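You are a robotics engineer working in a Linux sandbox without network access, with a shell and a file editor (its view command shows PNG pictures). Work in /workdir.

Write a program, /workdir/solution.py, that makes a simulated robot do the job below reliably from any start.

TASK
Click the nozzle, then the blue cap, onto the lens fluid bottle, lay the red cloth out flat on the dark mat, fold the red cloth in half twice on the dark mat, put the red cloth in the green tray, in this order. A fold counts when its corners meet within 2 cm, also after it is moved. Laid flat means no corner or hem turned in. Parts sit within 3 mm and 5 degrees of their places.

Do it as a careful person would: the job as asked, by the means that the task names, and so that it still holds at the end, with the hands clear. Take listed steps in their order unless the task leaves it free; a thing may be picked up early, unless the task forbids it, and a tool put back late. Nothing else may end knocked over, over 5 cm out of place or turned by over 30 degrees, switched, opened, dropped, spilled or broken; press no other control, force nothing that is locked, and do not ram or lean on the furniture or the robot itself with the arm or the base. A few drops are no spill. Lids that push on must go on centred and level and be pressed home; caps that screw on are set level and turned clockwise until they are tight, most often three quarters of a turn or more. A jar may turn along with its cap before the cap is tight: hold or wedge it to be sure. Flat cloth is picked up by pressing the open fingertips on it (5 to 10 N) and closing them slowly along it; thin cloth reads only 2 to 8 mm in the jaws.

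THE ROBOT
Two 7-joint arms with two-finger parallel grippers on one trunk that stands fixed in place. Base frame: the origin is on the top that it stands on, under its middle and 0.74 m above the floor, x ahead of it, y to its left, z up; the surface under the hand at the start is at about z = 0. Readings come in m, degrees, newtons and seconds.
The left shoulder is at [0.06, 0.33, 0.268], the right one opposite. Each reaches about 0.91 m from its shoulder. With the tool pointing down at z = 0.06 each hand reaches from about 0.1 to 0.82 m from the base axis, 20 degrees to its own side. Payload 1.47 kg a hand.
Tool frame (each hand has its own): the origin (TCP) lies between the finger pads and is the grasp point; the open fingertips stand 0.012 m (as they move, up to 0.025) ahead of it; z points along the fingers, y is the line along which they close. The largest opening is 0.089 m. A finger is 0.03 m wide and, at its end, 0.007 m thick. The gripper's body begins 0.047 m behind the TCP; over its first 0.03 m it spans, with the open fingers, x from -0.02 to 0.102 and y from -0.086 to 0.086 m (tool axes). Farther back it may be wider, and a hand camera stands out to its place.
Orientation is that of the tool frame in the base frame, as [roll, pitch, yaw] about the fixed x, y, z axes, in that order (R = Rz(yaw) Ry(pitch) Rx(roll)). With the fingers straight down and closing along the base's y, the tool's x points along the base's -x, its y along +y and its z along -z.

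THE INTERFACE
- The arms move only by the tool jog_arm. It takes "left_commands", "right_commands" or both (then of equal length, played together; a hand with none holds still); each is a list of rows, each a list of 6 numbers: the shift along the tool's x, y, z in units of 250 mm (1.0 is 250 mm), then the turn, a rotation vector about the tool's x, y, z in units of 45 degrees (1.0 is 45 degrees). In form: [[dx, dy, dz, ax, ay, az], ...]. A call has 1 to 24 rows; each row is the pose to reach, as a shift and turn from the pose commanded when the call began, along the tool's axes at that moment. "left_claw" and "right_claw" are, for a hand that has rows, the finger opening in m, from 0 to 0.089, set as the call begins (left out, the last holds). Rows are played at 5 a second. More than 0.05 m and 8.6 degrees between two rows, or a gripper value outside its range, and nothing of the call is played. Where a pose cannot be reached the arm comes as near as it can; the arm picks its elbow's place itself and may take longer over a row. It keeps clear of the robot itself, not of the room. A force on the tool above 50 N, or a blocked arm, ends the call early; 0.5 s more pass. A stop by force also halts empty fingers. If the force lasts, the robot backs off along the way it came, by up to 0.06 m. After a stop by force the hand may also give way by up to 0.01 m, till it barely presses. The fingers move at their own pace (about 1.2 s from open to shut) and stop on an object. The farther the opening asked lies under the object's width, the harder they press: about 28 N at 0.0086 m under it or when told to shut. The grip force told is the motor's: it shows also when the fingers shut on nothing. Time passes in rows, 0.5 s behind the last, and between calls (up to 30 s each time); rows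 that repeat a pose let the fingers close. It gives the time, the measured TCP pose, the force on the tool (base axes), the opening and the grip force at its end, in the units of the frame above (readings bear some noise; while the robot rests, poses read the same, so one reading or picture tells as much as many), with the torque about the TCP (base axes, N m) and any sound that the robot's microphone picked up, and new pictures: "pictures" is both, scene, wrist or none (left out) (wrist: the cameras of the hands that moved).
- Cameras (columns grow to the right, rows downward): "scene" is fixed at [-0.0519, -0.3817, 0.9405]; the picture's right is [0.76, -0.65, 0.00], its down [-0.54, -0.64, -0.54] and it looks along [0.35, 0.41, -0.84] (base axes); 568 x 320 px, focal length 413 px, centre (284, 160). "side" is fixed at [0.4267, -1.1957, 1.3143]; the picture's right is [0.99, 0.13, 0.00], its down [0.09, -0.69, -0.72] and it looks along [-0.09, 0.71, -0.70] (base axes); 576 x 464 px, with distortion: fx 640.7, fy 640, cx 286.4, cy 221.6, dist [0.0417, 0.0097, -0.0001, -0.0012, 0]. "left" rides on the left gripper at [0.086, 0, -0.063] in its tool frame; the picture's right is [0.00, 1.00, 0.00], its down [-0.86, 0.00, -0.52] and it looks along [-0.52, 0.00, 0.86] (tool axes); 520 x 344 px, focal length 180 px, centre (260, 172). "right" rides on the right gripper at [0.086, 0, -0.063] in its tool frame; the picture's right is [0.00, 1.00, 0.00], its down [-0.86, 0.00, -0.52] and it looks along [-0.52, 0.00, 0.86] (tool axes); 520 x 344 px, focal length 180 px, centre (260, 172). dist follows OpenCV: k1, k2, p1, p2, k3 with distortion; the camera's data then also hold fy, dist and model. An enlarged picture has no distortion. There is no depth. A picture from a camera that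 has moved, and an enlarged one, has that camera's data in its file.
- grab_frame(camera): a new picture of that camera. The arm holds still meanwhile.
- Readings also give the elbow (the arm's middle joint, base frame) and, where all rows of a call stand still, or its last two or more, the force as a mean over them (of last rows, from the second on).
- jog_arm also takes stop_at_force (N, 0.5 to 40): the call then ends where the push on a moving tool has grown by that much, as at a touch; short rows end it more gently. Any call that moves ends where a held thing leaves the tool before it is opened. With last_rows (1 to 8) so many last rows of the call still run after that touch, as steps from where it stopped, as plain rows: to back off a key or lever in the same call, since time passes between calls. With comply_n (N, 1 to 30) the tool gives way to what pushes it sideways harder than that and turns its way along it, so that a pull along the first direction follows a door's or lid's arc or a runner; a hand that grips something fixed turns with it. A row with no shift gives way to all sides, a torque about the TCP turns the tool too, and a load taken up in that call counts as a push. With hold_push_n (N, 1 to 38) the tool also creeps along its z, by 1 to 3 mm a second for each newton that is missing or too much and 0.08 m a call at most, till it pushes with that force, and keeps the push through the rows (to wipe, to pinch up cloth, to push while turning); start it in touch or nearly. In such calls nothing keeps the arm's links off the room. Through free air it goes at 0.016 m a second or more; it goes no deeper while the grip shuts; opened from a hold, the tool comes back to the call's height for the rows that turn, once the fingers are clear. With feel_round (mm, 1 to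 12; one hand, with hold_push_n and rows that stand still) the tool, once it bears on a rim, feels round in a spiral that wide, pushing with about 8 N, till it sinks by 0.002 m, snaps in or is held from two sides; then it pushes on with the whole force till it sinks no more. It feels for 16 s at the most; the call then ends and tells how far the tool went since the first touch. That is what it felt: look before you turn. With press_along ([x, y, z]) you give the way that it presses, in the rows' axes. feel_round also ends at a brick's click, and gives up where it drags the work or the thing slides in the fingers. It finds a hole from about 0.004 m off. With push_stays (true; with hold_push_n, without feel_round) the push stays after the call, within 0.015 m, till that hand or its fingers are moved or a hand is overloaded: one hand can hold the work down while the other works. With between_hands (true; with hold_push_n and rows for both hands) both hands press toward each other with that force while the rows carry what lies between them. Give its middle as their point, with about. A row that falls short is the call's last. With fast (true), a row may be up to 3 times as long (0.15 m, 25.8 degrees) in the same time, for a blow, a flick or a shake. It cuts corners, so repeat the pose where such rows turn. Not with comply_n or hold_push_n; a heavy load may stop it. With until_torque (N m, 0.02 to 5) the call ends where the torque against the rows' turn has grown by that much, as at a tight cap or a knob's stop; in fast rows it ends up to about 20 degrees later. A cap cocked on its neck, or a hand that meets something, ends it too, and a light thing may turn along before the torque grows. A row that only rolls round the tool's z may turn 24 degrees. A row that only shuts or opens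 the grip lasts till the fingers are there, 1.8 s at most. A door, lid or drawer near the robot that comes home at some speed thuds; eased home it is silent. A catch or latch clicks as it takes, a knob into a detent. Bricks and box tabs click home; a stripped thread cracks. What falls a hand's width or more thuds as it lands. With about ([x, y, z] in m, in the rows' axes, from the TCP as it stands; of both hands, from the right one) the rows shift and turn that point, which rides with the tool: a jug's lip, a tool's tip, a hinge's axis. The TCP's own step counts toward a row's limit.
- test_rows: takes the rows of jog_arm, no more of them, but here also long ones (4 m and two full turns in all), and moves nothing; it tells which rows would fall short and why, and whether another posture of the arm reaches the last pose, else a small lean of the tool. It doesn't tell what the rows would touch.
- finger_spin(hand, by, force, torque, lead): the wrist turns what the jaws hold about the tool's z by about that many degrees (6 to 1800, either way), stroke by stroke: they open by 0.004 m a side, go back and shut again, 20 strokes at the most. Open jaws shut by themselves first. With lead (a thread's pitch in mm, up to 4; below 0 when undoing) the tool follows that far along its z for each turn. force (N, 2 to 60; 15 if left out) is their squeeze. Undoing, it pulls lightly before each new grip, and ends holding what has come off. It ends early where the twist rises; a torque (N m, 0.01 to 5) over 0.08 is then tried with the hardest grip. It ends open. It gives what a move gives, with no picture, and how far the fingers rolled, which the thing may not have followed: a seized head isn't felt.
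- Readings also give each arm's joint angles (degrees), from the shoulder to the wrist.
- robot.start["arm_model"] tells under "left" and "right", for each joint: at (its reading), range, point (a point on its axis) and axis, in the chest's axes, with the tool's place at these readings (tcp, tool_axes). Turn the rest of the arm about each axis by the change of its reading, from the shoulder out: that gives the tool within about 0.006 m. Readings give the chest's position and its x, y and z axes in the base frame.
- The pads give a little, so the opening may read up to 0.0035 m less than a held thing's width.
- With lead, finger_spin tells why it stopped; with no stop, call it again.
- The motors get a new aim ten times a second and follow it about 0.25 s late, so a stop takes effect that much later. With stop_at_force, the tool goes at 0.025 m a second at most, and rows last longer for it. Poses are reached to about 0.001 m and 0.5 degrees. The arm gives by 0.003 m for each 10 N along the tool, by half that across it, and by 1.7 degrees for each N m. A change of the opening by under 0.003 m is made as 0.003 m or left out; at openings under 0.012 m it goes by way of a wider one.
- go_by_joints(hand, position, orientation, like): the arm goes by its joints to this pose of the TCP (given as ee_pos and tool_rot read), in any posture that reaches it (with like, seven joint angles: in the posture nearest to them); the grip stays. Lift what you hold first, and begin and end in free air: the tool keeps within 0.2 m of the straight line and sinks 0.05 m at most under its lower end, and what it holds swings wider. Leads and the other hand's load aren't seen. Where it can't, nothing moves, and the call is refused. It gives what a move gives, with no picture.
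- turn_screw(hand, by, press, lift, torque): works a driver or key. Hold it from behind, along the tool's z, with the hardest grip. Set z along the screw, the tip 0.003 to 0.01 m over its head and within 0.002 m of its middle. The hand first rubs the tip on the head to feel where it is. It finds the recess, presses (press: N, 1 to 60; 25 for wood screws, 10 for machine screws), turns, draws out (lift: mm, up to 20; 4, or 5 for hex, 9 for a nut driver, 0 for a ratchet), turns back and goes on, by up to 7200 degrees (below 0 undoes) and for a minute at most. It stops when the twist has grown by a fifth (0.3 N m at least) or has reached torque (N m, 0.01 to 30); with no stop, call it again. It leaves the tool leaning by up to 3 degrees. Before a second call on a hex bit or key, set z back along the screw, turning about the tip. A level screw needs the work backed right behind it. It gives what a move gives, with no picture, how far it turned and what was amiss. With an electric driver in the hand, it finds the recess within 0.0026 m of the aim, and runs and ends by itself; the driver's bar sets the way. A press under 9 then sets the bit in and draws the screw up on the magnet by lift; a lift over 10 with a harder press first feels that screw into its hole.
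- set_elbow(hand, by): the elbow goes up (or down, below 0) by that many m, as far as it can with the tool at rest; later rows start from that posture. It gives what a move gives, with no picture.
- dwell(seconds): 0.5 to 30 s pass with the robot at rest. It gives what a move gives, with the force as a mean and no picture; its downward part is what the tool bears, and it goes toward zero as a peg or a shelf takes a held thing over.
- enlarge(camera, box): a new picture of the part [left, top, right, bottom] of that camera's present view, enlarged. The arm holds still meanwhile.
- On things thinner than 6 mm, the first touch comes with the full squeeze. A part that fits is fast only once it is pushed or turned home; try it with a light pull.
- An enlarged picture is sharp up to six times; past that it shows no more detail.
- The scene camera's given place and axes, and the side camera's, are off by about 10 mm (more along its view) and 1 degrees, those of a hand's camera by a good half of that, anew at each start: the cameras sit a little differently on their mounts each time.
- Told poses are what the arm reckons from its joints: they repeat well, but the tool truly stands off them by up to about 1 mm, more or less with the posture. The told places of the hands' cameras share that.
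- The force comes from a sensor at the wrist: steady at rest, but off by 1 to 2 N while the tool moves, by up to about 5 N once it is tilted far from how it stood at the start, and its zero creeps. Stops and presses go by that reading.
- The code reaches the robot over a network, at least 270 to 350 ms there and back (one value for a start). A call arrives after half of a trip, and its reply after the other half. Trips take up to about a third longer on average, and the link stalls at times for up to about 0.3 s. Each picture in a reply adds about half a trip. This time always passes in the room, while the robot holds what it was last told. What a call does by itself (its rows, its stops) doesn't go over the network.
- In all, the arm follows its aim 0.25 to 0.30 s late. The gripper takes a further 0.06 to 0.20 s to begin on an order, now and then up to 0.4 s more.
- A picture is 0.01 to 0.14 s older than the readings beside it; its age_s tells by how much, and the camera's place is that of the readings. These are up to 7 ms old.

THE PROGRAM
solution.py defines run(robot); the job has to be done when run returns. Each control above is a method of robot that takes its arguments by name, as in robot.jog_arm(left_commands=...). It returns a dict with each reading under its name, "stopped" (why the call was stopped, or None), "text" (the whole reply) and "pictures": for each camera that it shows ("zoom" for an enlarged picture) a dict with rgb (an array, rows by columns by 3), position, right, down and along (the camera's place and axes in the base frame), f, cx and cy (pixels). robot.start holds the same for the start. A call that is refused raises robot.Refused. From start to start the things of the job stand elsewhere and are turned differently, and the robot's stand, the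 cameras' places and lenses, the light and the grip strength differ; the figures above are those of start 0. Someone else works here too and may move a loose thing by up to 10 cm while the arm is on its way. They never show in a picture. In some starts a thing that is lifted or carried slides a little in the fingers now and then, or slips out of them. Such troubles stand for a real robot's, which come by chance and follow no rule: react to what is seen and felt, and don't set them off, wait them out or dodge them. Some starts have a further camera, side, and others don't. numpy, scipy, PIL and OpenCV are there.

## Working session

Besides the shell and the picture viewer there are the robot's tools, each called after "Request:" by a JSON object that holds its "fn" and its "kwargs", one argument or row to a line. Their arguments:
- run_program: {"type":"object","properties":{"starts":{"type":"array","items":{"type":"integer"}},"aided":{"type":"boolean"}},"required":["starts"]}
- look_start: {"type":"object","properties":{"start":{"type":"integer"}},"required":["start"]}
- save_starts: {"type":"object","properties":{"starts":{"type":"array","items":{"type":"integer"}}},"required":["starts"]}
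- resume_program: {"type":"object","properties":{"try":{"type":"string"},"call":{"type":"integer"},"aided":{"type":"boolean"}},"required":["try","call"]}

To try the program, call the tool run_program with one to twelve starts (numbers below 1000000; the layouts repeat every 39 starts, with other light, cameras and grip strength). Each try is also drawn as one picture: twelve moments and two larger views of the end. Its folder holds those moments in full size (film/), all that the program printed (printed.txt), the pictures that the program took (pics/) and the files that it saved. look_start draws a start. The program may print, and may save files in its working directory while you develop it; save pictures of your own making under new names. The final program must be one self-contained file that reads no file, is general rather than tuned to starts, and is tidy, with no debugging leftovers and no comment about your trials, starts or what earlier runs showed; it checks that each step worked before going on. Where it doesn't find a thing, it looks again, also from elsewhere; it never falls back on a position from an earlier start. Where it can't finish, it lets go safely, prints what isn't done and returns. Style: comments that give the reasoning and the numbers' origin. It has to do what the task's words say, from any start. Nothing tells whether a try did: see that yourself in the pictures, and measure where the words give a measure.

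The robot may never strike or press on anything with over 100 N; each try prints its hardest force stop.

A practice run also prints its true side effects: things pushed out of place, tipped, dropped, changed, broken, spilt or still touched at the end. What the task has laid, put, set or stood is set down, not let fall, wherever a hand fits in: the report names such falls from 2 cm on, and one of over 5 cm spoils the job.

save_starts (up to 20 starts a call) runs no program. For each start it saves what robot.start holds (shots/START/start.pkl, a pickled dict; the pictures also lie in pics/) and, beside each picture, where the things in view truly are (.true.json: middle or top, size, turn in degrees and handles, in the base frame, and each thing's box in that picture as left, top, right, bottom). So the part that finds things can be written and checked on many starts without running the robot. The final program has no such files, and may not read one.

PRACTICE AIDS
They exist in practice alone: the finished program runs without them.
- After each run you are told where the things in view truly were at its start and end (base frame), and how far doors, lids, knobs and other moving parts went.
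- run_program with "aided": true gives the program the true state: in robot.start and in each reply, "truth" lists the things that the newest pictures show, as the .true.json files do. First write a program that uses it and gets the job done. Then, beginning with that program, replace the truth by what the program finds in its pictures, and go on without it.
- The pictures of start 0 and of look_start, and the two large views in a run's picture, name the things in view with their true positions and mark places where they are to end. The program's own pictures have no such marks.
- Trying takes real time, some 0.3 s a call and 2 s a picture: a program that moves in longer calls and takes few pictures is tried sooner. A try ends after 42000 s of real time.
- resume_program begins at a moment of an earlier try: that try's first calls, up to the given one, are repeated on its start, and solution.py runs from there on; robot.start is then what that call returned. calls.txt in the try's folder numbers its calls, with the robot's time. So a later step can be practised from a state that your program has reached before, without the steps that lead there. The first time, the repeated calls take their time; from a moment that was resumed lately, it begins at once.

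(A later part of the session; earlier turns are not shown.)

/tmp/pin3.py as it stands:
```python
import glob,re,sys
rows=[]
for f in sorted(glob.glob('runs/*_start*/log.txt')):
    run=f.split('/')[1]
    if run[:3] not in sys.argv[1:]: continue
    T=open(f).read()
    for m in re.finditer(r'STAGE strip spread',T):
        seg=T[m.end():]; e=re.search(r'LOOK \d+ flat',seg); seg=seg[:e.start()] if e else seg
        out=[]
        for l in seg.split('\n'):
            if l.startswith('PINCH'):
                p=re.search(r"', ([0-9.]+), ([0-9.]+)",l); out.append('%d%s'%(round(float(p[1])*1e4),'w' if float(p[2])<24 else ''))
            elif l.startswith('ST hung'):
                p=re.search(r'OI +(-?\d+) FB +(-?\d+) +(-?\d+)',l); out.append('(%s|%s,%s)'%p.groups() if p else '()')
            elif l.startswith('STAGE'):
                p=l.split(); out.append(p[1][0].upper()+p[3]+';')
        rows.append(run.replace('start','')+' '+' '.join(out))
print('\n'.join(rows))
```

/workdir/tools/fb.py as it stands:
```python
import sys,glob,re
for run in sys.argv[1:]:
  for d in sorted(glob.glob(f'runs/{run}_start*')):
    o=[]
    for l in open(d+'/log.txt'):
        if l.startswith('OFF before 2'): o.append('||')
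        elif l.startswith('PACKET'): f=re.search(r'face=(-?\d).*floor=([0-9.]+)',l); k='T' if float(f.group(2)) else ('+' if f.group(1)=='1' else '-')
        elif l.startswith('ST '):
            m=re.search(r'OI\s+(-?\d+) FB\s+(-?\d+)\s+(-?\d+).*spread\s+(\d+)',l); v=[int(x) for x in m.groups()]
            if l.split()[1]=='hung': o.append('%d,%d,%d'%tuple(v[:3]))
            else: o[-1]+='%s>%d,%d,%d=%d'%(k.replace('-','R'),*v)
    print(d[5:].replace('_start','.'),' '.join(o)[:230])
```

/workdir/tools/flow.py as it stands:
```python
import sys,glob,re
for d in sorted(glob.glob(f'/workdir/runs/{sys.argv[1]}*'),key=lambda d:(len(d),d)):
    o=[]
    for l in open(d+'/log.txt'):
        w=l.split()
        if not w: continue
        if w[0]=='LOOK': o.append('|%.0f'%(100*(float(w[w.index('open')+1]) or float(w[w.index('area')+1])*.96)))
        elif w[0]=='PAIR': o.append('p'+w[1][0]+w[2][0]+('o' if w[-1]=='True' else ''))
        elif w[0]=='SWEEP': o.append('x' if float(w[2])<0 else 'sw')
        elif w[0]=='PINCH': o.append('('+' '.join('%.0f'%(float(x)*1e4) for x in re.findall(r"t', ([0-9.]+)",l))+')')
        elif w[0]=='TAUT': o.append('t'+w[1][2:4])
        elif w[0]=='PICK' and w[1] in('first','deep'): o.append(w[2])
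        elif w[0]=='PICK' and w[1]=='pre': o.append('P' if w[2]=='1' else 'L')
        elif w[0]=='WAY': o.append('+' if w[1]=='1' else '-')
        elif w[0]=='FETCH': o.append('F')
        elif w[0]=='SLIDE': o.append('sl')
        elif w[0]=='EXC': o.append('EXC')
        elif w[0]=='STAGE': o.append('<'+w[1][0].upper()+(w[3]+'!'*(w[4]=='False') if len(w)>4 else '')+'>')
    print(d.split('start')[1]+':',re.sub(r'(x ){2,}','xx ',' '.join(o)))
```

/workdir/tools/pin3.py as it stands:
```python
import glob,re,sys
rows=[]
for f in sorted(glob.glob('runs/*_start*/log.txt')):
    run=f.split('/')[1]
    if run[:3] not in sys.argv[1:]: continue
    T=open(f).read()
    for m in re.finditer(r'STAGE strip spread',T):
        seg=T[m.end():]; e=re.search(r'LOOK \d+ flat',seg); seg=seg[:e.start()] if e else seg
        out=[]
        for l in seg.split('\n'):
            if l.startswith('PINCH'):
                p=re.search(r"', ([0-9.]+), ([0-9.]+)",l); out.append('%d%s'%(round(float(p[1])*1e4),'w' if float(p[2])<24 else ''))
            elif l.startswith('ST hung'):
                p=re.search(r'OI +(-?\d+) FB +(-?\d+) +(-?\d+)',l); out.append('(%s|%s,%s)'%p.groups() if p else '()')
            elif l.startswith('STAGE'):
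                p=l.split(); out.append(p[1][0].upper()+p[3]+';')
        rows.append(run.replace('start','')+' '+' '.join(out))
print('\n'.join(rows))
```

Request:
{"fn": "run_program", "kwargs": {
  "starts": [17,22,34,35,30,53,64,28,71,104,43,9],
  "aided": true
}}

```text
start 17: the program ran to its end; ended at 912 s after 451 calls; force stops 0; side effects: none; picture: runs/110_start17/film.png
truly, at the start (base frame, m): lens fluid bottle middle [0.287, -0.046, 0.037], turned -83.0 degrees; white dropper nozzle middle [0.144, -0.125, 0.014], turned 7.0 degrees; blue dropper cap middle [0.267, -0.127, 0.01], turned 111.0 degrees; red cloth middle [0.223, -0.238, 0.018], its own corners [[0.154, -0.159, 0.003], [0.141, -0.24, 0.001], [0.199, -0.38, 0.001], [0.337, -0.26, 0.002]], 30% lying open; dark mat top [0.355, 0.23, 0.0], turned 90.0 degrees; cloth tray top [0.506, -0.099, 0.004], turned -64.0 degrees; window handle middle [0.729, -0.493, 0.537], turned to 0.0 degrees (shut 0.0, open 90.0); green tray middle [0.506, -0.099, 0.011], turned -64.0 degrees; pegged wooden platter middle [0.255, -0.57, 0.019], turned -90.0 degrees
truly, at the end (base frame, m): lens fluid bottle middle [0.287, -0.046, 0.037], turned -83.0 degrees; white dropper nozzle middle [0.144, -0.125, 0.014], turned 7.0 degrees; blue dropper cap middle [0.267, -0.127, 0.01], turned 111.0 degrees; red cloth middle [0.422, 0.179, 0.009], its own corners [[0.478, 0.114, 0.003], [0.483, 0.111, 0.005], [0.437, 0.09, 0.001], [0.483, 0.134, 0.001]], 19% lying open; dark mat top [0.355, 0.23, 0.0], turned 90.0 degrees; cloth tray top [0.506, -0.099, 0.004], turned -64.0 degrees; folded green t-shirt middle [0.255, 0.601, 0.03], turned -89.0 degrees; folded orange t-shirt middle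 [0.261, 0.607, 0.01], turned -91.0 degrees; pegged wooden platter middle [0.255, -0.57, 0.019], turned -90.0 degrees; small yellow t-shirt middle [0.538, 0.62, 0.035], its own corners (two of the hem, then the upper outer ends) [[0.441, 0.599, 0.002], [0.531, 0.585, 0.001], [0.61, 0.549, 0.001], [0.504, 0.718, 0.001]], the middle of its top edge [0.636, 0.659, 0.008], 23% lying open; nylon glide ring middle [0.07, -0.495, 0.006], turned 90.0 degrees; green tray middle [0.506, -0.099, 0.011], turned -64.0 degrees; brass collar middle [0.07, -0.585, 0.004], turned 90.0 degrees
truly, parts that move: window handle turns from 0 (shut) to 90 (open) degrees: 0 at the start, 0 to 0 on the way, 0 at the end
Trying again: the second fold is askew
Trying again: the second fold is askew
Stopped: time. Not done: lay the cloth out flat; fold the cloth twice; put the cloth in the tray.
| flat8 S11 P54! | flat6 S12 P23! P25! P64! t912

start 22: the program ran to its end; ended at 927 s after 435 calls; force stops 0; side effects: none; picture: runs/110_start22/film.png
truly, at the start (base frame, m): lens fluid bottle middle [0.323, -0.135, 0.037], turned 177.0 degrees; white dropper nozzle middle [0.348, -0.072, 0.014], turned -137.0 degrees; blue dropper cap middle [0.226, -0.105, 0.01], turned 157.0 degrees; red cloth middle [0.261, -0.256, 0.019], its own corners [[0.176, -0.188, 0.001], [0.228, -0.244, 0.001], [0.259, -0.371, 0.001], [0.386, -0.28, 0.001]], 28% lying open; dark mat top [0.405, 0.23, 0.0], turned 90.0 degrees; cloth tray top [0.514, -0.052, 0.004], turned -93.0 degrees; green tray middle [0.514, -0.052, 0.011], turned -93.0 degrees
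truly, at the end (base frame, m): lens fluid bottle middle [0.323, -0.135, 0.037], turned 177.0 degrees; white dropper nozzle middle [0.348, -0.072, 0.014], turned -137.0 degrees; blue dropper cap middle [0.226, -0.105, 0.01], turned 157.0 degrees; red cloth middle [0.447, 0.289, 0.002], its own corners [[0.578, 0.131, 0.003], [0.609, 0.42, 0.009], [0.318, 0.447, 0.003], [0.286, 0.155, 0.001]], 97% lying open; dark mat top [0.405, 0.23, 0.0], turned 90.0 degrees; cloth tray top [0.514, -0.052, 0.004], turned -93.0 degrees; folded green t-shirt middle [0.305, 0.601, 0.03], turned -89.0 degrees; folded orange t-shirt middle [0.311, 0.607, 0.01], turned -91.0 degrees; pegged wooden platter middle [0.305, -0.57, 0.019], turned -90.0 degrees; nylon glide ring middle [0.12, -0.495, 0.006], turned 90.0 degrees; small yellow t-shirt middle [0.588, 0.62, 0.035], its own corners (two of the hem, then the upper outer ends) [[0.491, 0.599, 0.002], [0.581, 0.585, 0.001], [0.66, 0.55, 0.001], [0.554, 0.718, 0.001]], the middle of its top edge [0.686, 0.659, 0.008], 23% lying open; brass collar middle [0.12, -0.585, 0.004], turned 90.0 degrees
Stopped: time. Not done: lay the cloth out flat; fold the cloth twice; put the cloth in the tray.
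t926

start 34: the program ran to its end; ended at 943 s after 451 calls; force stops 0; side effects: none; picture: runs/110_start34/film.png
truly, at the start (base frame, m): lens fluid bottle middle [0.283, -0.112, 0.037], turned 14.0 degrees; white dropper nozzle middle [0.097, 0.067, 0.014], turned 58.0 degrees; blue dropper cap middle [0.157, -0.095, 0.01], turned -1.0 degrees; red cloth middle [0.22, -0.252, 0.014], its own corners [[0.15, -0.183, 0.002], [0.15, -0.251, 0.001], [0.228, -0.393, 0.001], [0.31, -0.227, 0.001]], 29% lying open; dark mat top [0.355, 0.23, 0.0], turned 90.0 degrees; cloth tray top [0.509, -0.05, 0.004], turned -110.0 degrees; green tray middle [0.509, -0.05, 0.011], turned -110.0 degrees; pegged wooden platter middle [0.255, -0.57, 0.019], turned -90.0 degrees
truly, at the end (base frame, m): lens fluid bottle middle [0.283, -0.112, 0.037], turned 14.0 degrees; white dropper nozzle middle [0.097, 0.067, 0.014], turned 58.0 degrees; blue dropper cap middle [0.157, -0.095, 0.01], turned -1.0 degrees; red cloth middle [0.358, 0.349, 0.012], its own corners [[0.321, 0.297, 0.001], [0.331, 0.353, 0.001], [0.391, 0.491, 0.001], [0.414, 0.472, 0.001]], 33% lying open; dark mat top [0.355, 0.23, 0.0], turned 90.0 degrees; cloth tray top [0.509, -0.05, 0.004], turned -110.0 degrees; folded green t-shirt middle [0.255, 0.601, 0.03], turned -89.0 degrees; folded orange t-shirt middle [0.261, 0.606, 0.01], turned -91.0 degrees; pegged wooden platter middle [0.255, -0.57, 0.019], turned -90.0 degrees; small yellow t-shirt middle [0.539, 0.62, 0.035], its own corners (two of the hem, then the upper outer ends) [[0.441, 0.598, 0.002], [0.531, 0.584, 0.001], [0.61, 0.549, 0.001], [0.504, 0.718, 0.001]], the middle of its top edge [0.636, 0.659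, 0.008], 23% lying open; nylon glide ring middle [0.07, -0.495, 0.006], turned 90.0 degrees; brass collar middle [0.07, -0.585, 0.004], turned 90.0 degrees
Trying again: the second fold is askew
Stopped: time. Not done: lay the cloth out flat; fold the cloth twice; put the cloth in the tray.
| flat14 S4 P39! P99! t943

start 35: the program ran to its end; ended at 918 s after 429 calls; force stops 0; side effects: none; picture: runs/110_start35/film.png
truly, at the start (base frame, m): lens fluid bottle middle [0.37, -0.113, 0.037], turned -103.0 degrees; white dropper nozzle middle [0.28, -0.042, 0.014], turned -37.0 degrees; blue dropper cap middle [0.242, -0.115, 0.01], turned -2.0 degrees; red cloth middle [0.271, -0.26, 0.018], its own corners [[0.191, -0.195, 0.001], [0.169, -0.27, 0.001], [0.256, -0.396, 0.001], [0.376, -0.234, 0.001]], 31% lying open; dark mat top [0.405, 0.23, 0.0], turned 90.0 degrees; cloth tray top [0.572, -0.104, 0.004], turned -72.0 degrees; green tray middle [0.572, -0.104, 0.011], turned -72.0 degrees; pegged wooden platter middle [0.305, -0.57, 0.019], turned -90.0 degrees
truly, at the end (base frame, m): lens fluid bottle middle [0.37, -0.113, 0.037], turned -103.0 degrees; white dropper nozzle middle [0.277, -0.053, 0.014], turned -30.0 degrees; blue dropper cap middle [0.242, -0.115, 0.01], turned -2.0 degrees; red cloth middle [0.51, 0.186, 0.01], its own corners [[0.541, 0.311, 0.001], [0.563, 0.092, 0.001], [0.436, 0.081, 0.001], [0.378, 0.241, 0.001]], 36% lying open; dark mat top [0.405, 0.23, 0.0], turned 90.0 degrees; cloth tray top [0.572, -0.104, 0.004], turned -72.0 degrees; folded green t-shirt middle [0.305, 0.601, 0.03], turned -89.0 degrees; folded orange t-shirt middle [0.311, 0.607, 0.01], turned -91.0 degrees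; pegged wooden platter middle [0.305, -0.57, 0.019], turned -90.0 degrees; nylon glide ring middle [0.12, -0.495, 0.006], turned 90.0 degrees; small yellow t-shirt middle [0.588, 0.62, 0.035], its own corners (two of the hem, then the upper outer ends) [[0.491, 0.599, 0.002], [0.581, 0.585, 0.001], [0.66, 0.55, 0.001], [0.554, 0.718, 0.001]], the middle of its top edge [0.686, 0.659, 0.008], 23% lying open; brass collar middle [0.12, -0.585, 0.004], turned 90.0 degrees
Trying again: the second fold is askew
Stopped: time. Not done: lay the cloth out flat; fold the cloth twice; put the cloth in the tray.
| flat7 S6 P11 P9 P9 P48! t918

start 30: the program ran to its end; ended at 917 s after 459 calls; force stops 1, the hardest at 50 N; side effects: none; picture: runs/110_start30/film.png
truly, at the start (base frame, m): lens fluid bottle middle [0.123, -0.231, 0.037], turned -6.0 degrees; white dropper nozzle middle [0.243, -0.155, 0.014], turned 179.0 degrees; blue dropper cap middle [0.093, -0.019, 0.01], turned 173.0 degrees; red cloth middle [0.27, -0.357, 0.017], its own corners [[0.2, -0.29, 0.006], [0.227, -0.347, 0.001], [0.264, -0.483, 0.001], [0.262, -0.361, 0.033]], 22% lying open; dark mat top [0.405, 0.13, 0.0], turned 90.0 degrees; cloth tray top [0.446, -0.148, 0.004], turned -100.0 degrees; green tray middle [0.446, -0.148, 0.011], turned -100.0 degrees; pegged wooden platter middle [0.305, -0.67, 0.019], turned -90.0 degrees
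truly, at the end (base frame, m): lens fluid bottle middle [0.123, -0.231, 0.037], turned -6.0 degrees; white dropper nozzle middle [0.243, -0.155, 0.014], turned 179.0 degrees; blue dropper cap middle [0.093, -0.019, 0.01], turned 173.0 degrees; red cloth middle [0.506, 0.149, 0.006], its own corners [[0.583, -0.023, 0.001], [0.407, 0.19, 0.001], [0.538, 0.333, 0.018], [0.45, 0.118, 0.001]], 40% lying open; dark mat top [0.405, 0.13, 0.0], turned 90.0 degrees; cloth tray top [0.458, -0.128, 0.004], turned -93.0 degrees; folded green t-shirt middle [0.305, 0.501, 0.03], turned -89.0 degrees; folded orange t-shirt middle [0.311, 0.507, 0.01], turned -91.0 degrees; green tray middle [0.458, -0.128, 0.011], turned -93.0 degrees; small yellow t-shirt middle [0.588, 0.52, 0.035], its own corners (two of the hem, then the upper outer ends) [[0.491, 0.499, 0.002], [0.581, 0.485, 0.001], [0.66, 0.45, 0.001], [0.554, 0.618, 0.001]], the middle of its top edge [0.686, 0.559, 0.008], 23% lying open; pegged wooden platter middle [0.305, -0.67, 0.019], turned -90.0 degrees; nylon glide ring middle [0.12, -0.595, 0.006], turned 90.0 degrees
Trying again: the second fold is askew
Stopped: time. Not done: lay the cloth out flat; fold the cloth twice; put the cloth in the tray.
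| flat5 S7 P17 P12 P20! P120! t917

start 53: the program ran to its end; ended at 934 s after 436 calls; force stops 0; side effects: none; picture: runs/110_start53/film.png
truly, at the start (base frame, m): lens fluid bottle middle [0.359, -0.193, 0.037], turned 107.0 degrees; white dropper nozzle middle [0.349, -0.125, 0.014], turned 120.0 degrees; blue dropper cap middle [0.094, -0.091, 0.01], turned 68.0 degrees; red cloth middle [0.303, -0.299, 0.016], its own corners [[0.217, -0.235, 0.01], [0.269, -0.281, 0.001], [0.283, -0.427, 0.001], [0.428, -0.292, 0.001]], 31% lying open; dark mat top [0.405, 0.18, 0.0], turned 90.0 degrees; cloth tray top [0.564, -0.127, 0.004], turned -91.0 degrees; green tray middle [0.564, -0.127, 0.011], turned -91.0 degrees; pegged wooden platter middle [0.305, -0.62, 0.019], turned -90.0 degrees; nylon glide ring middle [0.12, -0.545, 0.006], turned 90.0 degrees
truly, at the end (base frame, m): lens fluid bottle middle [0.359, -0.193, 0.037], turned 107.0 degrees; white dropper nozzle middle [0.349, -0.125, 0.014], turned 120.0 degrees; blue dropper cap middle [0.094, -0.091, 0.01], turned 68.0 degrees; red cloth middle [0.471, 0.174, 0.007], its own corners [[0.357, 0.024, 0.002], [0.519, 0.101, 0.002], [0.606, 0.291, 0.013], [0.37, 0.283, 0.001]], 66% lying open; dark mat top [0.405, 0.18, 0.0], turned 90.0 degrees; cloth tray top [0.564, -0.127, 0.004], turned -91.0 degrees; folded green t-shirt middle [0.305, 0.551, 0.03], turned -89.0 degrees; folded orange t-shirt middle [0.311, 0.557, 0.01], turned -91.0 degrees; pegged wooden platter middle [0.305, -0.62, 0.019], turned -90.0 degrees; nylon glide ring middle [0.12, -0.545, 0.006], turned 90.0 degrees; small yellow t-shirt middle [0.588, 0.57, 0.035], its own corners (two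 of the hem, then the upper outer ends) [[0.491, 0.549, 0.002], [0.581, 0.535, 0.001], [0.66, 0.5, 0.001], [0.554, 0.668, 0.001]], the middle of its top edge [0.686, 0.609, 0.008], 23% lying open; brass collar middle [0.12, -0.635, 0.004], turned 90.0 degrees
Trying again: the second fold is askew
Stopped: time. Not done: lay the cloth out flat; fold the cloth twice; put the cloth in the tray.
| flat9 S8 P32! P27! P23! P68! t934

start 64: the program ran to its end; ended at 953 s after 454 calls; force stops 0; side effects: none; picture: runs/110_start64/film.png
truly, at the start (base frame, m): lens fluid bottle middle [0.306, -0.036, 0.037], turned 66.0 degrees; white dropper nozzle middle [0.059, 0.089, 0.014], turned 155.0 degrees; blue dropper cap middle [0.316, -0.115, 0.01], turned -132.0 degrees; red cloth middle [0.221, -0.227, 0.017], its own corners [[0.149, -0.159, 0.001], [0.181, -0.246, 0.001], [0.21, -0.346, 0.001], [0.339, -0.263, 0.001]], 28% lying open; dark mat top [0.355, 0.23, 0.0], turned 90.0 degrees; cloth tray top [0.515, -0.124, 0.004], turned -70.0 degrees; green tray middle [0.515, -0.124, 0.011], turned -70.0 degrees
truly, at the end (base frame, m): lens fluid bottle middle [0.306, -0.036, 0.037], turned 66.0 degrees; white dropper nozzle middle [0.059, 0.089, 0.014], turned 155.0 degrees; blue dropper cap middle [0.316, -0.115, 0.01], turned -132.0 degrees; red cloth middle [0.454, 0.199, 0.004], its own corners [[0.369, 0.362, 0.001], [0.431, 0.316, 0.004], [0.46, 0.039, 0.001], [0.374, 0.112, 0.001]], 58% lying open; dark mat top [0.355, 0.23, 0.0], turned 90.0 degrees; cloth tray top [0.515, -0.124, 0.004], turned -70.0 degrees; folded green t-shirt middle [0.255, 0.601, 0.03], turned -89.0 degrees; folded orange t-shirt middle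 [0.261, 0.607, 0.01], turned -91.0 degrees; pegged wooden platter middle [0.255, -0.57, 0.019], turned -90.0 degrees; small yellow t-shirt middle [0.538, 0.62, 0.035], its own corners (two of the hem, then the upper outer ends) [[0.441, 0.599, 0.002], [0.531, 0.585, 0.001], [0.61, 0.549, 0.001], [0.504, 0.718, 0.001]], the middle of its top edge [0.636, 0.659, 0.008], 23% lying open; nylon glide ring middle [0.07, -0.495, 0.006], turned 90.0 degrees; green tray middle [0.515, -0.124, 0.011], turned -70.0 degrees; brass collar middle [0.07, -0.585, 0.004], turned 90.0 degrees
Trying again: the second fold is askew
Stopped: time. Not done: lay the cloth out flat; fold the cloth twice; put the cloth in the tray.
| flat6 S4 P16! P12 P15 P77! t953

start 28: the program ran to its end; ended at 923 s after 463 calls; force stops 0; side effects: none; picture: runs/110_start28/film.png
truly, at the start (base frame, m): lens fluid bottle middle [0.222, -0.048, 0.037], turned 12.0 degrees; white dropper nozzle middle [0.257, -0.113, 0.014], turned -81.0 degrees; blue dropper cap middle [0.113, -0.085, 0.01], turned -26.0 degrees; red cloth middle [0.253, -0.249, 0.016], its own corners [[0.167, -0.185, 0.01], [0.219, -0.231, 0.001], [0.233, -0.377, 0.001], [0.378, -0.242, 0.001]], 31% lying open; dark mat top [0.355, 0.23, 0.0], turned 90.0 degrees; cloth tray top [0.527, -0.166, 0.004], turned -95.0 degrees; window handle middle [0.729, -0.493, 0.537], turned to 0.0 degrees (shut 0.0, open 90.0); green tray middle [0.527, -0.166, 0.011], turned -95.0 degrees; pegged wooden platter middle [0.255, -0.57, 0.019], turned -90.0 degrees
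truly, at the end (base frame, m): lens fluid bottle middle [0.222, -0.048, 0.037], turned 12.0 degrees; white dropper nozzle middle [0.257, -0.113, 0.014], turned -81.0 degrees; blue dropper cap middle [0.113, -0.085, 0.01], turned -26.0 degrees; red cloth middle [0.422, 0.169, 0.002], its own corners [[0.569, 0.029, 0.001], [0.283, 0.019, 0.002], [0.286, 0.312, 0.001], [0.564, 0.315, 0.001]], 96% lying open; dark mat top [0.355, 0.23, 0.0], turned 90.0 degrees; cloth tray top [0.527, -0.166, 0.004], turned -95.0 degrees; folded green t-shirt middle [0.255, 0.601, 0.03], turned -89.0 degrees; folded orange t-shirt middle [0.261, 0.607, 0.01], turned -91.0 degrees; pegged wooden platter middle [0.255, -0.57, 0.019], turned -90.0 degrees; small yellow t-shirt middle [0.538, 0.62, 0.035], its own corners (two of the hem, then the upper outer ends) [[0.441, 0.599, 0.002], [0.531, 0.585, 0.001], [0.61, 0.549, 0.001], [0.504, 0.718, 0.001]], the middle of its top edge [0.636, 0.659, 0.008], 23% lying open; nylon glide ring middle [0.07, -0.495, 0.006], turned 90.0 degrees; green tray middle [0.527, -0.166, 0.011], turned -95.0 degrees; brass collar middle [0.07, -0.585, 0.004], turned 90.0 degrees
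truly, parts that move: window handle turns from 0 (shut) to 90 (open) degrees: 0 at the start, 0 to 0 on the way, 0 at the end
Stopped: time. Not done: lay the cloth out flat; fold the cloth twice; put the cloth in the tray.
t923

start 71: the program ran to its end; ended at 950 s after 450 calls; force stops 0; side effects: none; picture: runs/110_start71/film.png
truly, at the start (base frame, m): lens fluid bottle middle [0.325, -0.105, 0.037], turned 75.0 degrees; white dropper nozzle middle [0.085, -0.093, 0.014], turned 83.0 degrees; blue dropper cap middle [0.314, -0.189, 0.01], turned -108.0 degrees; red cloth middle [0.303, -0.299, 0.016], its own corners [[0.217, -0.235, 0.01], [0.269, -0.281, 0.001], [0.283, -0.427, 0.001], [0.428, -0.292, 0.001]], 31% lying open; dark mat top [0.405, 0.18, 0.0], turned 90.0 degrees; cloth tray top [0.538, -0.16, 0.004], turned -99.0 degrees; pegged wooden platter middle [0.305, -0.62, 0.019], turned -90.0 degrees; red spindle knob middle [0.12, -0.715, 0.01], turned 90.0 degrees; brass collar middle [0.12, -0.635, 0.004], turned 90.0 degrees; grey lens cup middle [0.12, -0.805, 0.011], turned 90.0 degrees; nylon glide ring middle [0.12, -0.545, 0.006], turned 90.0 degrees; iron carousel foot middle [0.315, -0.875, 0.042], turned -90.0 degrees; green tray middle [0.538, -0.16, 0.011], turned -99.0 degrees; blue-taped lens middle [0.215, -1.04, 0.029], turned -80.0 degrees
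truly, at the end (base frame, m): lens fluid bottle middle [0.325, -0.105, 0.037], turned 75.0 degrees; white dropper nozzle middle [0.085, -0.093, 0.014], turned 83.0 degrees; blue dropper cap middle [0.314, -0.189, 0.01], turned -108.0 degrees; red cloth middle [0.369, 0.19, 0.003], its own corners [[0.529, 0.067, 0.001], [0.481, 0.339, 0.001], [0.262, 0.317, 0.005], [0.301, 0.042, 0.009]], 84% lying open; dark mat top [0.405, 0.18, 0.0], turned 90.0 degrees; cloth tray top [0.538, -0.16, 0.004], turned -99.0 degrees; folded green t-shirt middle [0.305, 0.551, 0.03], turned -89.0 degrees; folded orange t-shirt middle [0.311, 0.556, 0.01], turned -91.0 degrees; pegged wooden platter middle [0.305, -0.62, 0.019], turned -90.0 degrees; nylon glide ring middle [0.12, -0.545, 0.006], turned 90.0 degrees; small yellow t-shirt middle [0.589, 0.57, 0.035], its own corners (two of the hem, then the upper outer ends) [[0.491, 0.548, 0.002], [0.581, 0.534, 0.001], [0.66, 0.499, 0.001], [0.554, 0.668, 0.001]], the middle of its top edge [0.686, 0.609, 0.008], 23% lying open; green tray middle [0.538, -0.16, 0.011], turned -99.0 degrees; brass collar middle [0.12, -0.635, 0.004], turned 90.0 degrees
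Trying again: the second fold is askew
Stopped: time. Not done: lay the cloth out flat; fold the cloth twice; put the cloth in the tray.
| flat8 S6 P73! t949

start 104: the program ran to its end; ended at 951 s after 439 calls; force stops 0; side effects: none; picture: runs/110_start104/film.png
truly, at the start (base frame, m): lens fluid bottle middle [0.131, -0.023, 0.037], turned 113.0 degrees; white dropper nozzle middle [0.32, -0.08, 0.014], turned 135.0 degrees; blue dropper cap middle [0.187, -0.176, 0.01], turned 23.0 degrees; red cloth middle [0.303, -0.299, 0.016], its own corners [[0.217, -0.235, 0.01], [0.269, -0.281, 0.001], [0.283, -0.427, 0.001], [0.428, -0.292, 0.001]], 31% lying open; dark mat top [0.405, 0.18, 0.0], turned 90.0 degrees; cloth tray top [0.537, -0.179, 0.004], turned -77.0 degrees; green tray middle [0.537, -0.179, 0.011], turned -77.0 degrees
truly, at the end (base frame, m): lens fluid bottle middle [0.131, -0.023, 0.037], turned 113.0 degrees; white dropper nozzle middle [0.28, -0.067, 0.01], turned 19.0 degrees; blue dropper cap middle [0.187, -0.176, 0.01], turned 23.0 degrees; red cloth middle [0.382, 0.145, 0.002], its own corners [[0.524, 0.008, 0.001], [0.519, 0.296, 0.003], [0.243, 0.284, 0.001], [0.247, -0.007, 0.001]], 94% lying open; dark mat top [0.405, 0.18, 0.0], turned 90.0 degrees; cloth tray top [0.537, -0.179, 0.004], turned -77.0 degrees; folded green t-shirt middle [0.305, 0.551, 0.03], turned -89.0 degrees; folded orange t-shirt middle [0.311, 0.557, 0.01], turned -91.0 degrees; pegged wooden platter middle [0.305, -0.62, 0.019], turned -90.0 degrees; nylon glide ring middle [0.12, -0.545, 0.006], turned 90.0 degrees; small yellow t-shirt middle [0.588, 0.57, 0.035], its own corners (two of the hem, then the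 upper outer ends) [[0.491, 0.549, 0.002], [0.581, 0.535, 0.001], [0.66, 0.5, 0.001], [0.554, 0.668, 0.001]], the middle of its top edge [0.686, 0.609, 0.008], 23% lying open; green tray middle [0.537, -0.179, 0.011], turned -77.0 degrees; brass collar middle [0.12, -0.635, 0.004], turned 90.0 degrees
Trying again: the second fold is askew
Stopped: time. Not done: lay the cloth out flat; fold the cloth twice; put the cloth in the tray.
| flat6 S5 P24! P16! P16! P73! t950

start 43: the program ran to its end; ended at 921 s after 445 calls; force stops 0; side effects: none; picture: runs/110_start43/film.png
truly, at the start (base frame, m): lens fluid bottle middle [0.334, -0.086, 0.037], turned -135.0 degrees; white dropper nozzle middle [0.213, -0.155, 0.014], turned 49.0 degrees; blue dropper cap middle [0.15, -0.017, 0.01], turned 162.0 degrees; red cloth middle [0.255, -0.299, 0.017], its own corners [[0.171, -0.231, 0.006], [0.192, -0.301, 0.001], [0.268, -0.43, 0.001], [0.379, -0.32, 0.003]], 28% lying open; dark mat top [0.405, 0.18, 0.0], turned 90.0 degrees; cloth tray top [0.546, -0.214, 0.004], turned -85.0 degrees; green tray middle [0.546, -0.214, 0.011], turned -85.0 degrees
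truly, at the end (base frame, m): lens fluid bottle middle [0.334, -0.086, 0.037], turned -135.0 degrees; white dropper nozzle middle [0.213, -0.155, 0.014], turned 49.0 degrees; blue dropper cap middle [0.15, -0.017, 0.01], turned 162.0 degrees; red cloth middle [0.381, 0.137, 0.002], its own corners [[0.236, 0.279, 0.003], [0.507, 0.276, 0.001], [0.522, 0.002, 0.013], [0.247, -0.016, 0.001]], 95% lying open; dark mat top [0.405, 0.18, 0.0], turned 90.0 degrees; cloth tray top [0.546, -0.214, 0.004], turned -85.0 degrees; folded green t-shirt middle [0.305, 0.551, 0.03], turned -89.0 degrees; folded orange t-shirt middle [0.311, 0.557, 0.01], turned -91.0 degrees; pegged wooden platter middle [0.305, -0.62, 0.019], turned -90.0 degrees; nylon glide ring middle [0.12, -0.545, 0.006], turned 90.0 degrees; green tray middle [0.546, -0.214, 0.011], turned -85.0 degrees; small yellow t-shirt middle [0.588, 0.57, 0.035], its own corners (two of the hem, then the upper outer ends) [[0.491, 0.549, 0.002], [0.581, 0.535, 0.001], [0.66, 0.5, 0.001], [0.554, 0.668, 0.001]], the middle of its top edge [0.686, 0.609, 0.008], 23% lying open; brass collar middle [0.12, -0.635, 0.004], turned 90.0 degrees
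Trying again: the second fold is askew
Stopped: time. Not done: lay the cloth out flat; fold the cloth twice; put the cloth in the tray.
| flat7 S7 P10 P9 P64! t921

start 9: the program ran to its end; ended at 912 s after 428 calls; force stops 0; side effects: none; picture: runs/110_start9/film.png
truly, at the start (base frame, m): lens fluid bottle middle [0.299, -0.079, 0.037], turned 71.0 degrees; white dropper nozzle middle [0.197, -0.188, 0.014], turned -138.0 degrees; blue dropper cap middle [0.156, -0.074, 0.01], turned 0.0 degrees; red cloth middle [0.264, -0.3, 0.014], its own corners [[0.196, -0.225, 0.005], [0.151, -0.284, 0.02], [0.261, -0.441, 0.001], [0.383, -0.36, 0.001]], 32% lying open; dark mat top [0.405, 0.18, 0.0], turned 90.0 degrees; cloth tray top [0.584, -0.097, 0.004], turned -70.0 degrees; green tray middle [0.584, -0.097, 0.011], turned -70.0 degrees; pegged wooden platter middle [0.305, -0.62, 0.019], turned -90.0 degrees; window handle middle [0.779, -0.544, 0.537], turned to 0.0 degrees (shut 0.0, open 90.0)
truly, at the end (base frame, m): lens fluid bottle middle [0.299, -0.079, 0.037], turned 71.0 degrees; white dropper nozzle middle [0.197, -0.188, 0.014], turned -138.0 degrees; blue dropper cap middle [0.156, -0.074, 0.01], turned 0.0 degrees; red cloth middle [0.363, 0.212, 0.005], its own corners [[0.219, 0.11, 0.001], [0.259, 0.322, 0.004], [0.485, 0.346, 0.001], [0.476, 0.064, 0.004]], 74% lying open; dark mat top [0.405, 0.18, 0.0], turned 90.0 degrees; cloth tray top [0.584, -0.097, 0.004], turned -70.0 degrees; folded green t-shirt middle [0.305, 0.551, 0.03], turned -89.0 degrees; folded orange t-shirt middle [0.311, 0.556, 0.01], turned -91.0 degrees; pegged wooden platter middle [0.305, -0.62, 0.019], turned -90.0 degrees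; nylon glide ring middle [0.12, -0.545, 0.006], turned 90.0 degrees; small yellow t-shirt middle [0.589, 0.57, 0.035], its own corners (two of the hem, then the upper outer ends) [[0.491, 0.548, 0.002], [0.581, 0.534, 0.001], [0.66, 0.499, 0.001], [0.554, 0.668, 0.001]], the middle of its top edge [0.686, 0.609, 0.008], 23% lying open; brass collar middle [0.12, -0.635, 0.004], turned 90.0 degrees
truly, parts that move: window handle turns from 0 (shut) to 90 (open) degrees: 0 at the start, 0 to 0 on the way, 0 at the end
Trying again: the second fold is askew
Stopped: time. Not done: lay the cloth out flat; fold the cloth twice; put the cloth in the tray.
| flat7 S11 P16! P12 P119! t912
```

```bash
cd /workdir; python3 tools/fb.py 110; python3 tools/pin3.py 110 | cut -c1-150; grep -h IRON runs/110_start*/log.txt | tr -s ' ' | tr '\n' ';'
```

```text
110.104 || 9,15,6R>7,21,10=24 5,11,4R>3,14,8=16 6,22,9+>10,2,6=16 4,-16,-6+>13,-63,-24=73
110.17 || 10,-18,-35R>13,-35,-45=54 || 11,-7,14R>13,-3,17=23 10,-17,2+>12,-13,11=25 13,-49,2R>19,-60,3=64
110.22 
110.28 
110.30 || 12,9,1R>7,8,4=17 5,8,9R>3,6,9=12 7,8,11+>8,8,13=20 15,-51,-14R>23,-69,-26=120
110.34 || 23,-6,13R>26,-16,10=39 54,15,13+>63,37,35=99
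110.35 || 7,-4,-6R>2,-2,-11=11 6,2,1R>3,4,1=9 -1,7,5+>6,-2,2=9 7,-21,-4+>5,-41,-8=48
110.43 || 8,2,-2R>7,3,-1=10 3,6,6+>2,8,2=9 11,-28,-5R>16,-45,-14=64
110.53 || 17,-10,-14R>19,-8,-18=32 18,-8,-7R>18,-4,-12=27 19,-2,-3+>18,-1,1=23 17,-31,-16+>18,-61,-11=68
110.64 || 8,0,-9R>10,-2,-7=16 7,4,-1R>8,6,-2=12 3,7,8+>8,-3,-2=15 6,-30,-20R>0,-69,-56=77
110.71 || 27,-43,-31R>35,-39,-34=73
110.9 || 5,1,-12R>6,7,-12=16 3,8,-6+>2,6,-6=12 11,-52,-20R>13,-106,-69=119
110_104 43w (9|15,6) P24; 27 (5|11,4) P16; 27 (6|22,9) P16; 27 (4|-16,-6) P73;
110_17 20 23 (10|-18,-35) P54;
110_17 33w (11|-7,14) P23; 26 (10|-17,2) P25; 26 (13|-49,2) P64;
110_30 23 (12|9,1) P17; 27 (5|8,9) P12; 27 (7|8,11) P20; 27 (15|-51,-14) P120;
110_34 19 19 19 (23|-6,13) P39; 19 (54|15,13) P99;
110_35 20 36w (7|-4,-6) P11; 32 (6|2,1) P9; 36w (-1|7,5) P9; 32 (7|-21,-4) P48;
110_43 24 (8|2,-2) P10; 44w (3|6,6) P9; 36w (11|-28,-5) P64;
110_53 40w (17|-10,-14) P32; 29 (18|-8,-7) P27; 29 (19|-2,-3) P23; 29 (17|-31,-16) P68;
110_64 35w (8|0,-9) P16; 27 (7|4,-1) P12; 40w (3|7,8) P15; 27 (6|-30,-20) P77;
110_71 17 20 25 (27|-43,-31) P73;
110_9 40w (5|1,-12) P16; 27 (3|8,-6) P12; 40w (11|-52,-20) P119;
IRON before [8. 1. 4. 1.];IRON smooth 20 [6. 1. 3. 1.];IRON before [6. 8. 1. 2.];IRON smooth 0 [5. 8. 1. 2.];IRON smooth 20 [3. 8. 1. 2.];IRON before [3. 8. 3. 1.];IRON smooth 0 [ 3. 10. 4. 1.];IRON smooth 20 [3. 9. 4. 1.];IRON smooth 20 [3. 9. 3. 1.];IRON before [7. 1. 1. 1.];IRON smooth 0 [7. 1. 1. 1.];IRON smooth 20 [7. 1. 1. 1.];IRON smooth 0 [1. 1. 1. 1.];IRON smooth 0 [1. 2. 1. 2.];IRON before [1. 2. 6. 2.];IRON smooth 0 [1. 2. 6. 2.];IRON smooth 20 [1. 2. 7. 2.];IRON smooth 20 [1. 2. 7. 2.];IRON before [ 4. 10. 1. 1.];IRON smooth 20 [ 1. 10. 1. 1.];IRON before [1. 1. 1. 1.];IRON smooth 20 [1. 1. 1. 1.];IRON smooth 20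 [1. 1. 1. 1.];IRON smooth 0 [1. 1. 1. 6.];IRON before [1. 1. 1. 6.];IRON smooth 0 [1. 1. 1. 3.];IRON smooth 20 [1. 1. 1. 3.];IRON before [2. 9. 1. 2.];IRON smooth 0 [2. 8. 1. 2.];IRON smooth 20 [2. 8. 1. 2.];
```

```bash
cd /workdir && python3 tools/flow.py 110 | sed -E 's/\([0-9 ]+\)//g; s/ +/ /g; s/ t[0-9]+//g'
```

```text
9: |32 p3h + |53 p3N + |83 pcc - |93 sw |94 sw |94 sw |97 <F> |50 <S11> |27 <P16!> |27 <P12> |18 <P119!> |18 F |35 pNh + |25 pNN + |60 p3h + |56 pNN + |58 p1N - |74
17: |30 p2h p3h + |47 pN2 + |34 p12 + |83 pcc - |93 x sw |95 sw |95 sw |96 <F> |51 <S11> |25 <P54!> |25 F |43 p3N + |63 p30 - |94 x sw |96 |96 <F> |50 <S12> |27 <P23!> |26 <P25!> |19 <P64!> |19
22: |28 p3h + |49 p02 - |46 p3N + |56 p32 + |80 pcc - |89 sw |90 sw |89 sw |89 sw |90 sw |88 pcc + |96 sw |99 |95 pcc - |94 sw |96 sw |95 sw |96 sw |96 |97
28: |31 p3h + |55 p32 - |92 sw |96 x sw |97 sw |100 |98 pcc + |92 x |92 sw |82 pcc + |90 x sw |91 x sw |91 sw |89 x sw |88 pcco + |87 pcc - |90 sw |91 x |93 sw |93 sw |91 pcc + |95 sw |96
30: |22 pNh pNh + |42 p12 - |72 p32 + |95 sw |96 <F> |51 <S7> |26 <P17> |26 <P12> |27 <P20!> |16 <P120!> |16 F |33 pNN + |31 p0h + |44 p10 - |41 p20 + |44 p10 - |41 F |40
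34: |29 p3h + |43 pN2 - |66 p32 + |91 sw |93 sw |95 pcc - |83 sw |89 sw |92 pcco + |87 pcc - |96 sw |97 sw |98 sw |99 <F> |51 <S4> |29 <P39!> |28 <P99!> |28 F |33
35: |31 p3h + |47 p30 + |95 sw |95 sw |98 |97 sw |98 <F> |52 <S6> |27 <P11> |26 <P9> |27 <P9> |17 <P48!> |17 F |21 p0h + |23 p0N + |22 p0N + |36
43: |28 p3h p3h p3h + |65 p32 + |89 sw |95 sw |96 |97 sw |98 <F> |51 <S7> |27 <P10> |27 <P9> |18 <P64!> |18 F |21 pNh + |33 p0h + |68 p0N + |92 sw |94 sw |95 pcc - |95
53: |31 p3h + |40 p32 - |82 pcc + |93 sw |95 sw |95 x sw |95 sw |97 |97 <F> |51 <S8> |27 <P32!> |27 <P27!> |27 <P23!> |17 <P68!> |17 F |21 pNh + |22 p2h + |33 p0N - |60 p2N + |66
64: |28 p3h + |50 p2N - |72 p12 - |92 x |96 |96 <F> |50 <S4> |27 <P16!> |27 <P12> |27 <P15> |19 <P77!> |19 F |24 p0h + |27 p0h + |28 p1h - |42 p0N - |46 pNN + |58
71: |31 p3h + |59 p32 - |94 sw |95 pcco + |88 pcc - |97 sw |99 |99 <F> |52 <S6> |31 <P73!> |31 F |38 p2N - |45 p32 + |87 pcc + |86 p0N - |90 sw |94 sw |94 sw |95 pcco - |84
104: |31 p3h + |59 p32 + |95 sw |95 sw |96 sw |98 <F> |52 <S5> |27 <P24!> |27 <P16!> |27 <P16!> |18 <P73!> |18 F |22 pNh + |51 p01 + |86 pcc + |86 sw |87 sw |87 sw |92 pcc - |94
```

```bash
cd /workdir && cat > tools/pin4.py <<'EOF'
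import sys,glob,re
R=[]
for run in sys.argv[1:]:
  for d in sorted(glob.glob(f'runs/{run}_start*')):
    over=0;n=0;st=None
    for l in open(d+'/log.txt'):
        w=l.split()
        if not w: continue
        if w[0]=='LOOK': n+=1; top=float(w[w.index('top')+1])
        elif w[0]=='PAIR': o=w[-1]=='True'
        elif w[0]=='TAUT': over+=o
        elif w[0]=='FOLD1': st=1; f1=[]; b=w[-3]; rd=w[1]; tilt=w[-1]
        elif w[0]=='PINCH' and st==1: f1.append('/'.join('%.0f'%(float(x)*1e4) for x in re.findall(r"t', ([0-9.]+)",l)))
        elif l.startswith('STAGE strip'): st=2; tz=top; box=l.split('box')[1].split('miss')[0].strip(); S=w[3]
        elif l.startswith('OFF before 2') and st==2: u=l.split(' u ')[1].strip().replace(' ','')
        elif w[0]=='PINCH' and st==2:
            m=re.search(r"t', ([0-9.]+), ([0-9.]+)",l); R.append((float(m.group(1))*1e4,'F%s %s n%d ov%d top%.0f S%s %s u%s b%s r%s t%s f1 %s'%(m.group(2),d[5:].replace('_start','.'),n,over,tz*1000,S,box,u,b,rd,tilt,' '.join(f1)))); st=None
for r in sorted(R): print('%.0f'%r[0],r[1])
EOF
python3 tools/pin4.py 082 090 091 109 110
```

```text
14 F28.1 109.50 n21 ov2 top12 S2 [151.8 299.6] u[-136,-137,-140,-140] b-176 r125 t35 f1 22/22
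15 F26.3 109.64 n5 ov0 top13 S16 [150.9 305.2] u[-131,-140,-131,-140] b90 r125 t35 f1 25/20 20/20
15 F27.5 082.2 n19 ov1 top25 S20 [149.5 304.3] u[-132,-125,-132,-130] b92 r125 t35 f1 21/21
15 F27.9 091.22 n6 ov0 top13 S16 [149.6 306.5] u[-137,-129,-127,-127] b180 r125 t35 f1 20/24
15 F28.0 082.3 n6 ov0 top10 S4 [150.  297.5] u[-130,-134,-127,-124] b92 r125 t35 f1 19/19
16 F27.7 082.12 n20 ov3 top21 S20 [149.7 303.2] u[-130,-130,-138,-136] b178 r133 t35 f1 21/21
16 F28.3 091.35 n15 ov0 top13 S11 [150.2 301.1] u[-135,-137,-135,-126] b2 r125 t35 f1 20/20
17 F27.5 110.71 n9 ov1 top12 S6 [150.  300.1] u[-137,-139,-130,-130] b2 r125 t35 f1 20/20
19 F28.0 110.34 n15 ov1 top8 S4 [149.  300.5] u[-137,-139,-133,-129] b92 r115 t35 f1 19/19
19 F28.1 082.11 n5 ov0 top13 S7 [149.3 301.9] u[-134,-136,-127,-122] b90 r125 t35 f1 19/19
20 F27.5 091.36 n6 ov0 top13 S5 [151.4 299. ] u[-134,-132,-128,-123] b91 r125 t35 f1 20/20
20 F27.5 109.113 n10 ov1 top8 S23 [148.9 301.1] u[-135,-138,-137,-123] b-177 r125 t35 f1 20/20
20 F27.7 110.35 n8 ov0 top8 S6 [150.2 301. ] u[-139,-139,-138,-135] b2 r125 t35 f1 20/20
20 F27.8 090.32 n5 ov0 top8 S7 [150.1 297.3] u[-130,-127,-132,-129] b88 r125 t35 f1 20/20
20 F27.8 091.38 n8 ov0 top9 S3 [149.1 296.7] u[-134,-132,-130,-133] b91 r125 t35 f1 20/20
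20 F27.9 090.30 n15 ov1 top9 S5 [151.3 299.4] u[-131,-136,-132,-129] b91 r125 t35 f1 20/20
20 F28.0 110.17 n9 ov0 top12 S11 [151.1 308.9] u[-137,-146,-129,-130] b92 r125 t35 f1 20/20
20 F28.1 090.33 n6 ov0 top7 S5 [150.9 299.2] u[-134,-129,-136,-132] b88 r125 t35 f1 20/20
22 F27.5 082.23 n24 ov1 top15 S19 [152.3 302.6] u[-128,-112,-127,-125] b86 r125 t35 f1 22/22
23 F27.4 091.37 n13 ov0 top8 S6 [149.8 299.4] u[-134,-134,-131,-130] b93 r125 t35 f1 20/20
23 F27.5 110.30 n6 ov0 top10 S7 [151.6 299.1] u[-134,-132,-136,-135] b86 r125 t35 f1 20/20
23 F28.1 109.67 n10 ov0 top9 S10 [150.6 304.7] u[-142,-142,-137,-135] b88 r125 t35 f1 20/20
23 F28.2 109.53 n19 ov1 top19 S19 [148.8 303.8] u[-131,-134,-136,-140] b97 r125 t35 f1 20/20
24 F26.7 082.22 n5 ov0 top10 S10 [149.5 300.7] u[-130,-133,-134,-135] b87 r125 t35 f1 20/20
24 F26.8 082.6 n9 ov0 top6 S9 [149.6 298.6] u[-134,-134,-137,-128] b81 r125 t35 f1 20/20
24 F27.9 091.35 n7 ov0 top10 S7 [151.1 299.5] u[-131,-135,-139,-138] b0 r125 t35 f1 20/20
24 F28.0 090.35 n8 ov0 top15 S33 [159.2 309.4] u[-133,-134,-127,-127] b88 r125 t35 f1 112/20 112/20 112/20 20/20
24 F28.1 110.43 n8 ov0 top12 S7 [148.8 301.9] u[-133,-136,-134,-130] b-11 r115 t35 f1 20/20
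25 F27.5 109.57 n6 ov0 top6 S5 [151.3 300.5] u[-138,-138,-142,-139] b88 r125 t35 f1 21/21
28 F17.2 090.21 n9 ov0 top8 S4 [150.8 300.3] u[-132,-133,-132,-130] b92 r125 t35 f1 20/20
28 F27.8 090.35 n14 ov0 top9 S8 [150.3 301.7] u[-136,-134,-136,-133] b88 r125 t35 f1 20/20
29 F17.6 082.4 n10 ov0 top11 S8 [149.9 302.9] u[-137,-134,-125,-125] b91 r125 t35 f1 21/21
29 F18.5 109.113 n20 ov1 top8 S9 [148.7 301.3] u[-140,-142,-139,-137] b94 r125 t35 f1 20/20
29 F27.7 090.34 n12 ov0 top12 S2 [148.3 301. ] u[-133,-134,-127,-127] b87 r125 t35 f1 19/19
31 F10.5 109.30 n16 ov1 top12 S24 [152.3 301.9] u[-140,-140,-141,-123] b-178 r125 t35 f1 20/20
31 F10.8 109.104 n6 ov0 top7 S5 [152.1 300.9] u[-136,-136,-139,-136] b91 r125 t35 f1 20/20
31 F12.0 091.20 n7 ov0 top12 S6 [149.  298.2] u[-135,-136,-130,-130] b91 r125 t35 f1 19/19
33 F12.0 091.33 n8 ov0 top7 S5 [150.4 300.1] u[-134,-134,-129,-130] b86 r125 t35 f1 20/20
33 F12.5 110.17 n17 ov0 top14 S12 [153.4 299. ] u[-130,-142,-135,-134] b178 r125 t35 f1 20/20
34 F8.7 091.3 n7 ov0 top7 S4 [149.2 298.9] u[-134,-133,-133,-128] b91 r125 t35 f1 19/19
35 F10.6 110.64 n7 ov0 top12 S4 [151.1 301.1] u[-138,-134,-133,-129] b100 r125 t35 f1 20/20
35 F5.2 109.64 n17 ov0 top13 S10 [152.6 303.4] u[-136,-138,-138,-134] b93 r125 t35 f1 20/20
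36 F10.2 091.31 n9 ov0 top9 S8 [149.6 297.6] u[-126,-130,-134,-132] b92 r125 t35 f1 21/21
36 F10.8 090.28 n6 ov0 top8 S5 [149.9 298.9] u[-132,-133,-134,-131] b91 r133 t35 f1 20/20
36 F6.6 082.13 n7 ov0 top8 S4 [149.9 297. ] u[-132,-133,-127,-130] b89 r125 t35 f1 20/20
36 F9.7 082.19 n10 ov0 top12 S5 [151.2 300.5] u[-126,-126,-131,-133] b86 r125 t35 f1 19/19
37 F11.7 109.58 n7 ov0 top16 S5 [150.1 298.4] u[-137,-137,-129,-130] b89 r125 t35 f1 21/21
37 F9.1 090.29 n5 ov0 top9 S7 [150.2 299.8] u[-132,-135,-131,-129] b-180 r125 t35 f1 21/21
38 F9.1 091.34 n12 ov0 top9 S8 [151.4 296.4] u[-132,-133,-127,-126] b87 r115 t35 f1 19/19
39 F3.8 109.71 n5 ov0 top7 S5 [148.  297.5] u[-138,-136,-136,-131] b93 r125 t35 f1 20/20
39 F4.1 082.5 n12 ov0 top13 S9 [150.7 299.2] u[-129,-129,-128,-128] b94 r125 t35 f1 21/21
40 F3.7 110.53 n10 ov0 top13 S8 [148.9 301.2] u[-134,-133,-138,-132] b1 r125 t35 f1 20/20
40 F5.0 090.17 n7 ov0 top11 S7 [152.5 300.2] u[-134,-136,-132,-130] b78 r125 t35 f1 20/20
40 F6.1 082.25 n8 ov0 top10 S5 [150.7 300.4] u[-133,-138,-133,-133] b92 r125 t35 f1 20/20
40 F6.1 110.9 n8 ov0 top11 S11 [147.8 297.4] u[-136,-131,-136,-134] b88 r125 t35 f1 20/20
40 F6.2 090.27 n10 ov0 top11 S4 [149.7 300.4] u[-130,-132,-132,-131] b89 r125 t35 f1 20/20
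43 F5.7 110.104 n7 ov0 top7 S5 [150.7 301.6] u[-135,-135,-135,-131] b81 r125 t35 f1 20/20
44 F3.2 109.62 n15 ov0 top9 S10 [152.8 302.6] u[-138,-142,-135,-134] b2 r125 t35 f1 19/19
44 F4.5 109.43 n7 ov0 top7 S6 [148.2 296.6] u[-134,-138,-135,-137] b85 r125 t35 f1 24/20 20/20
```

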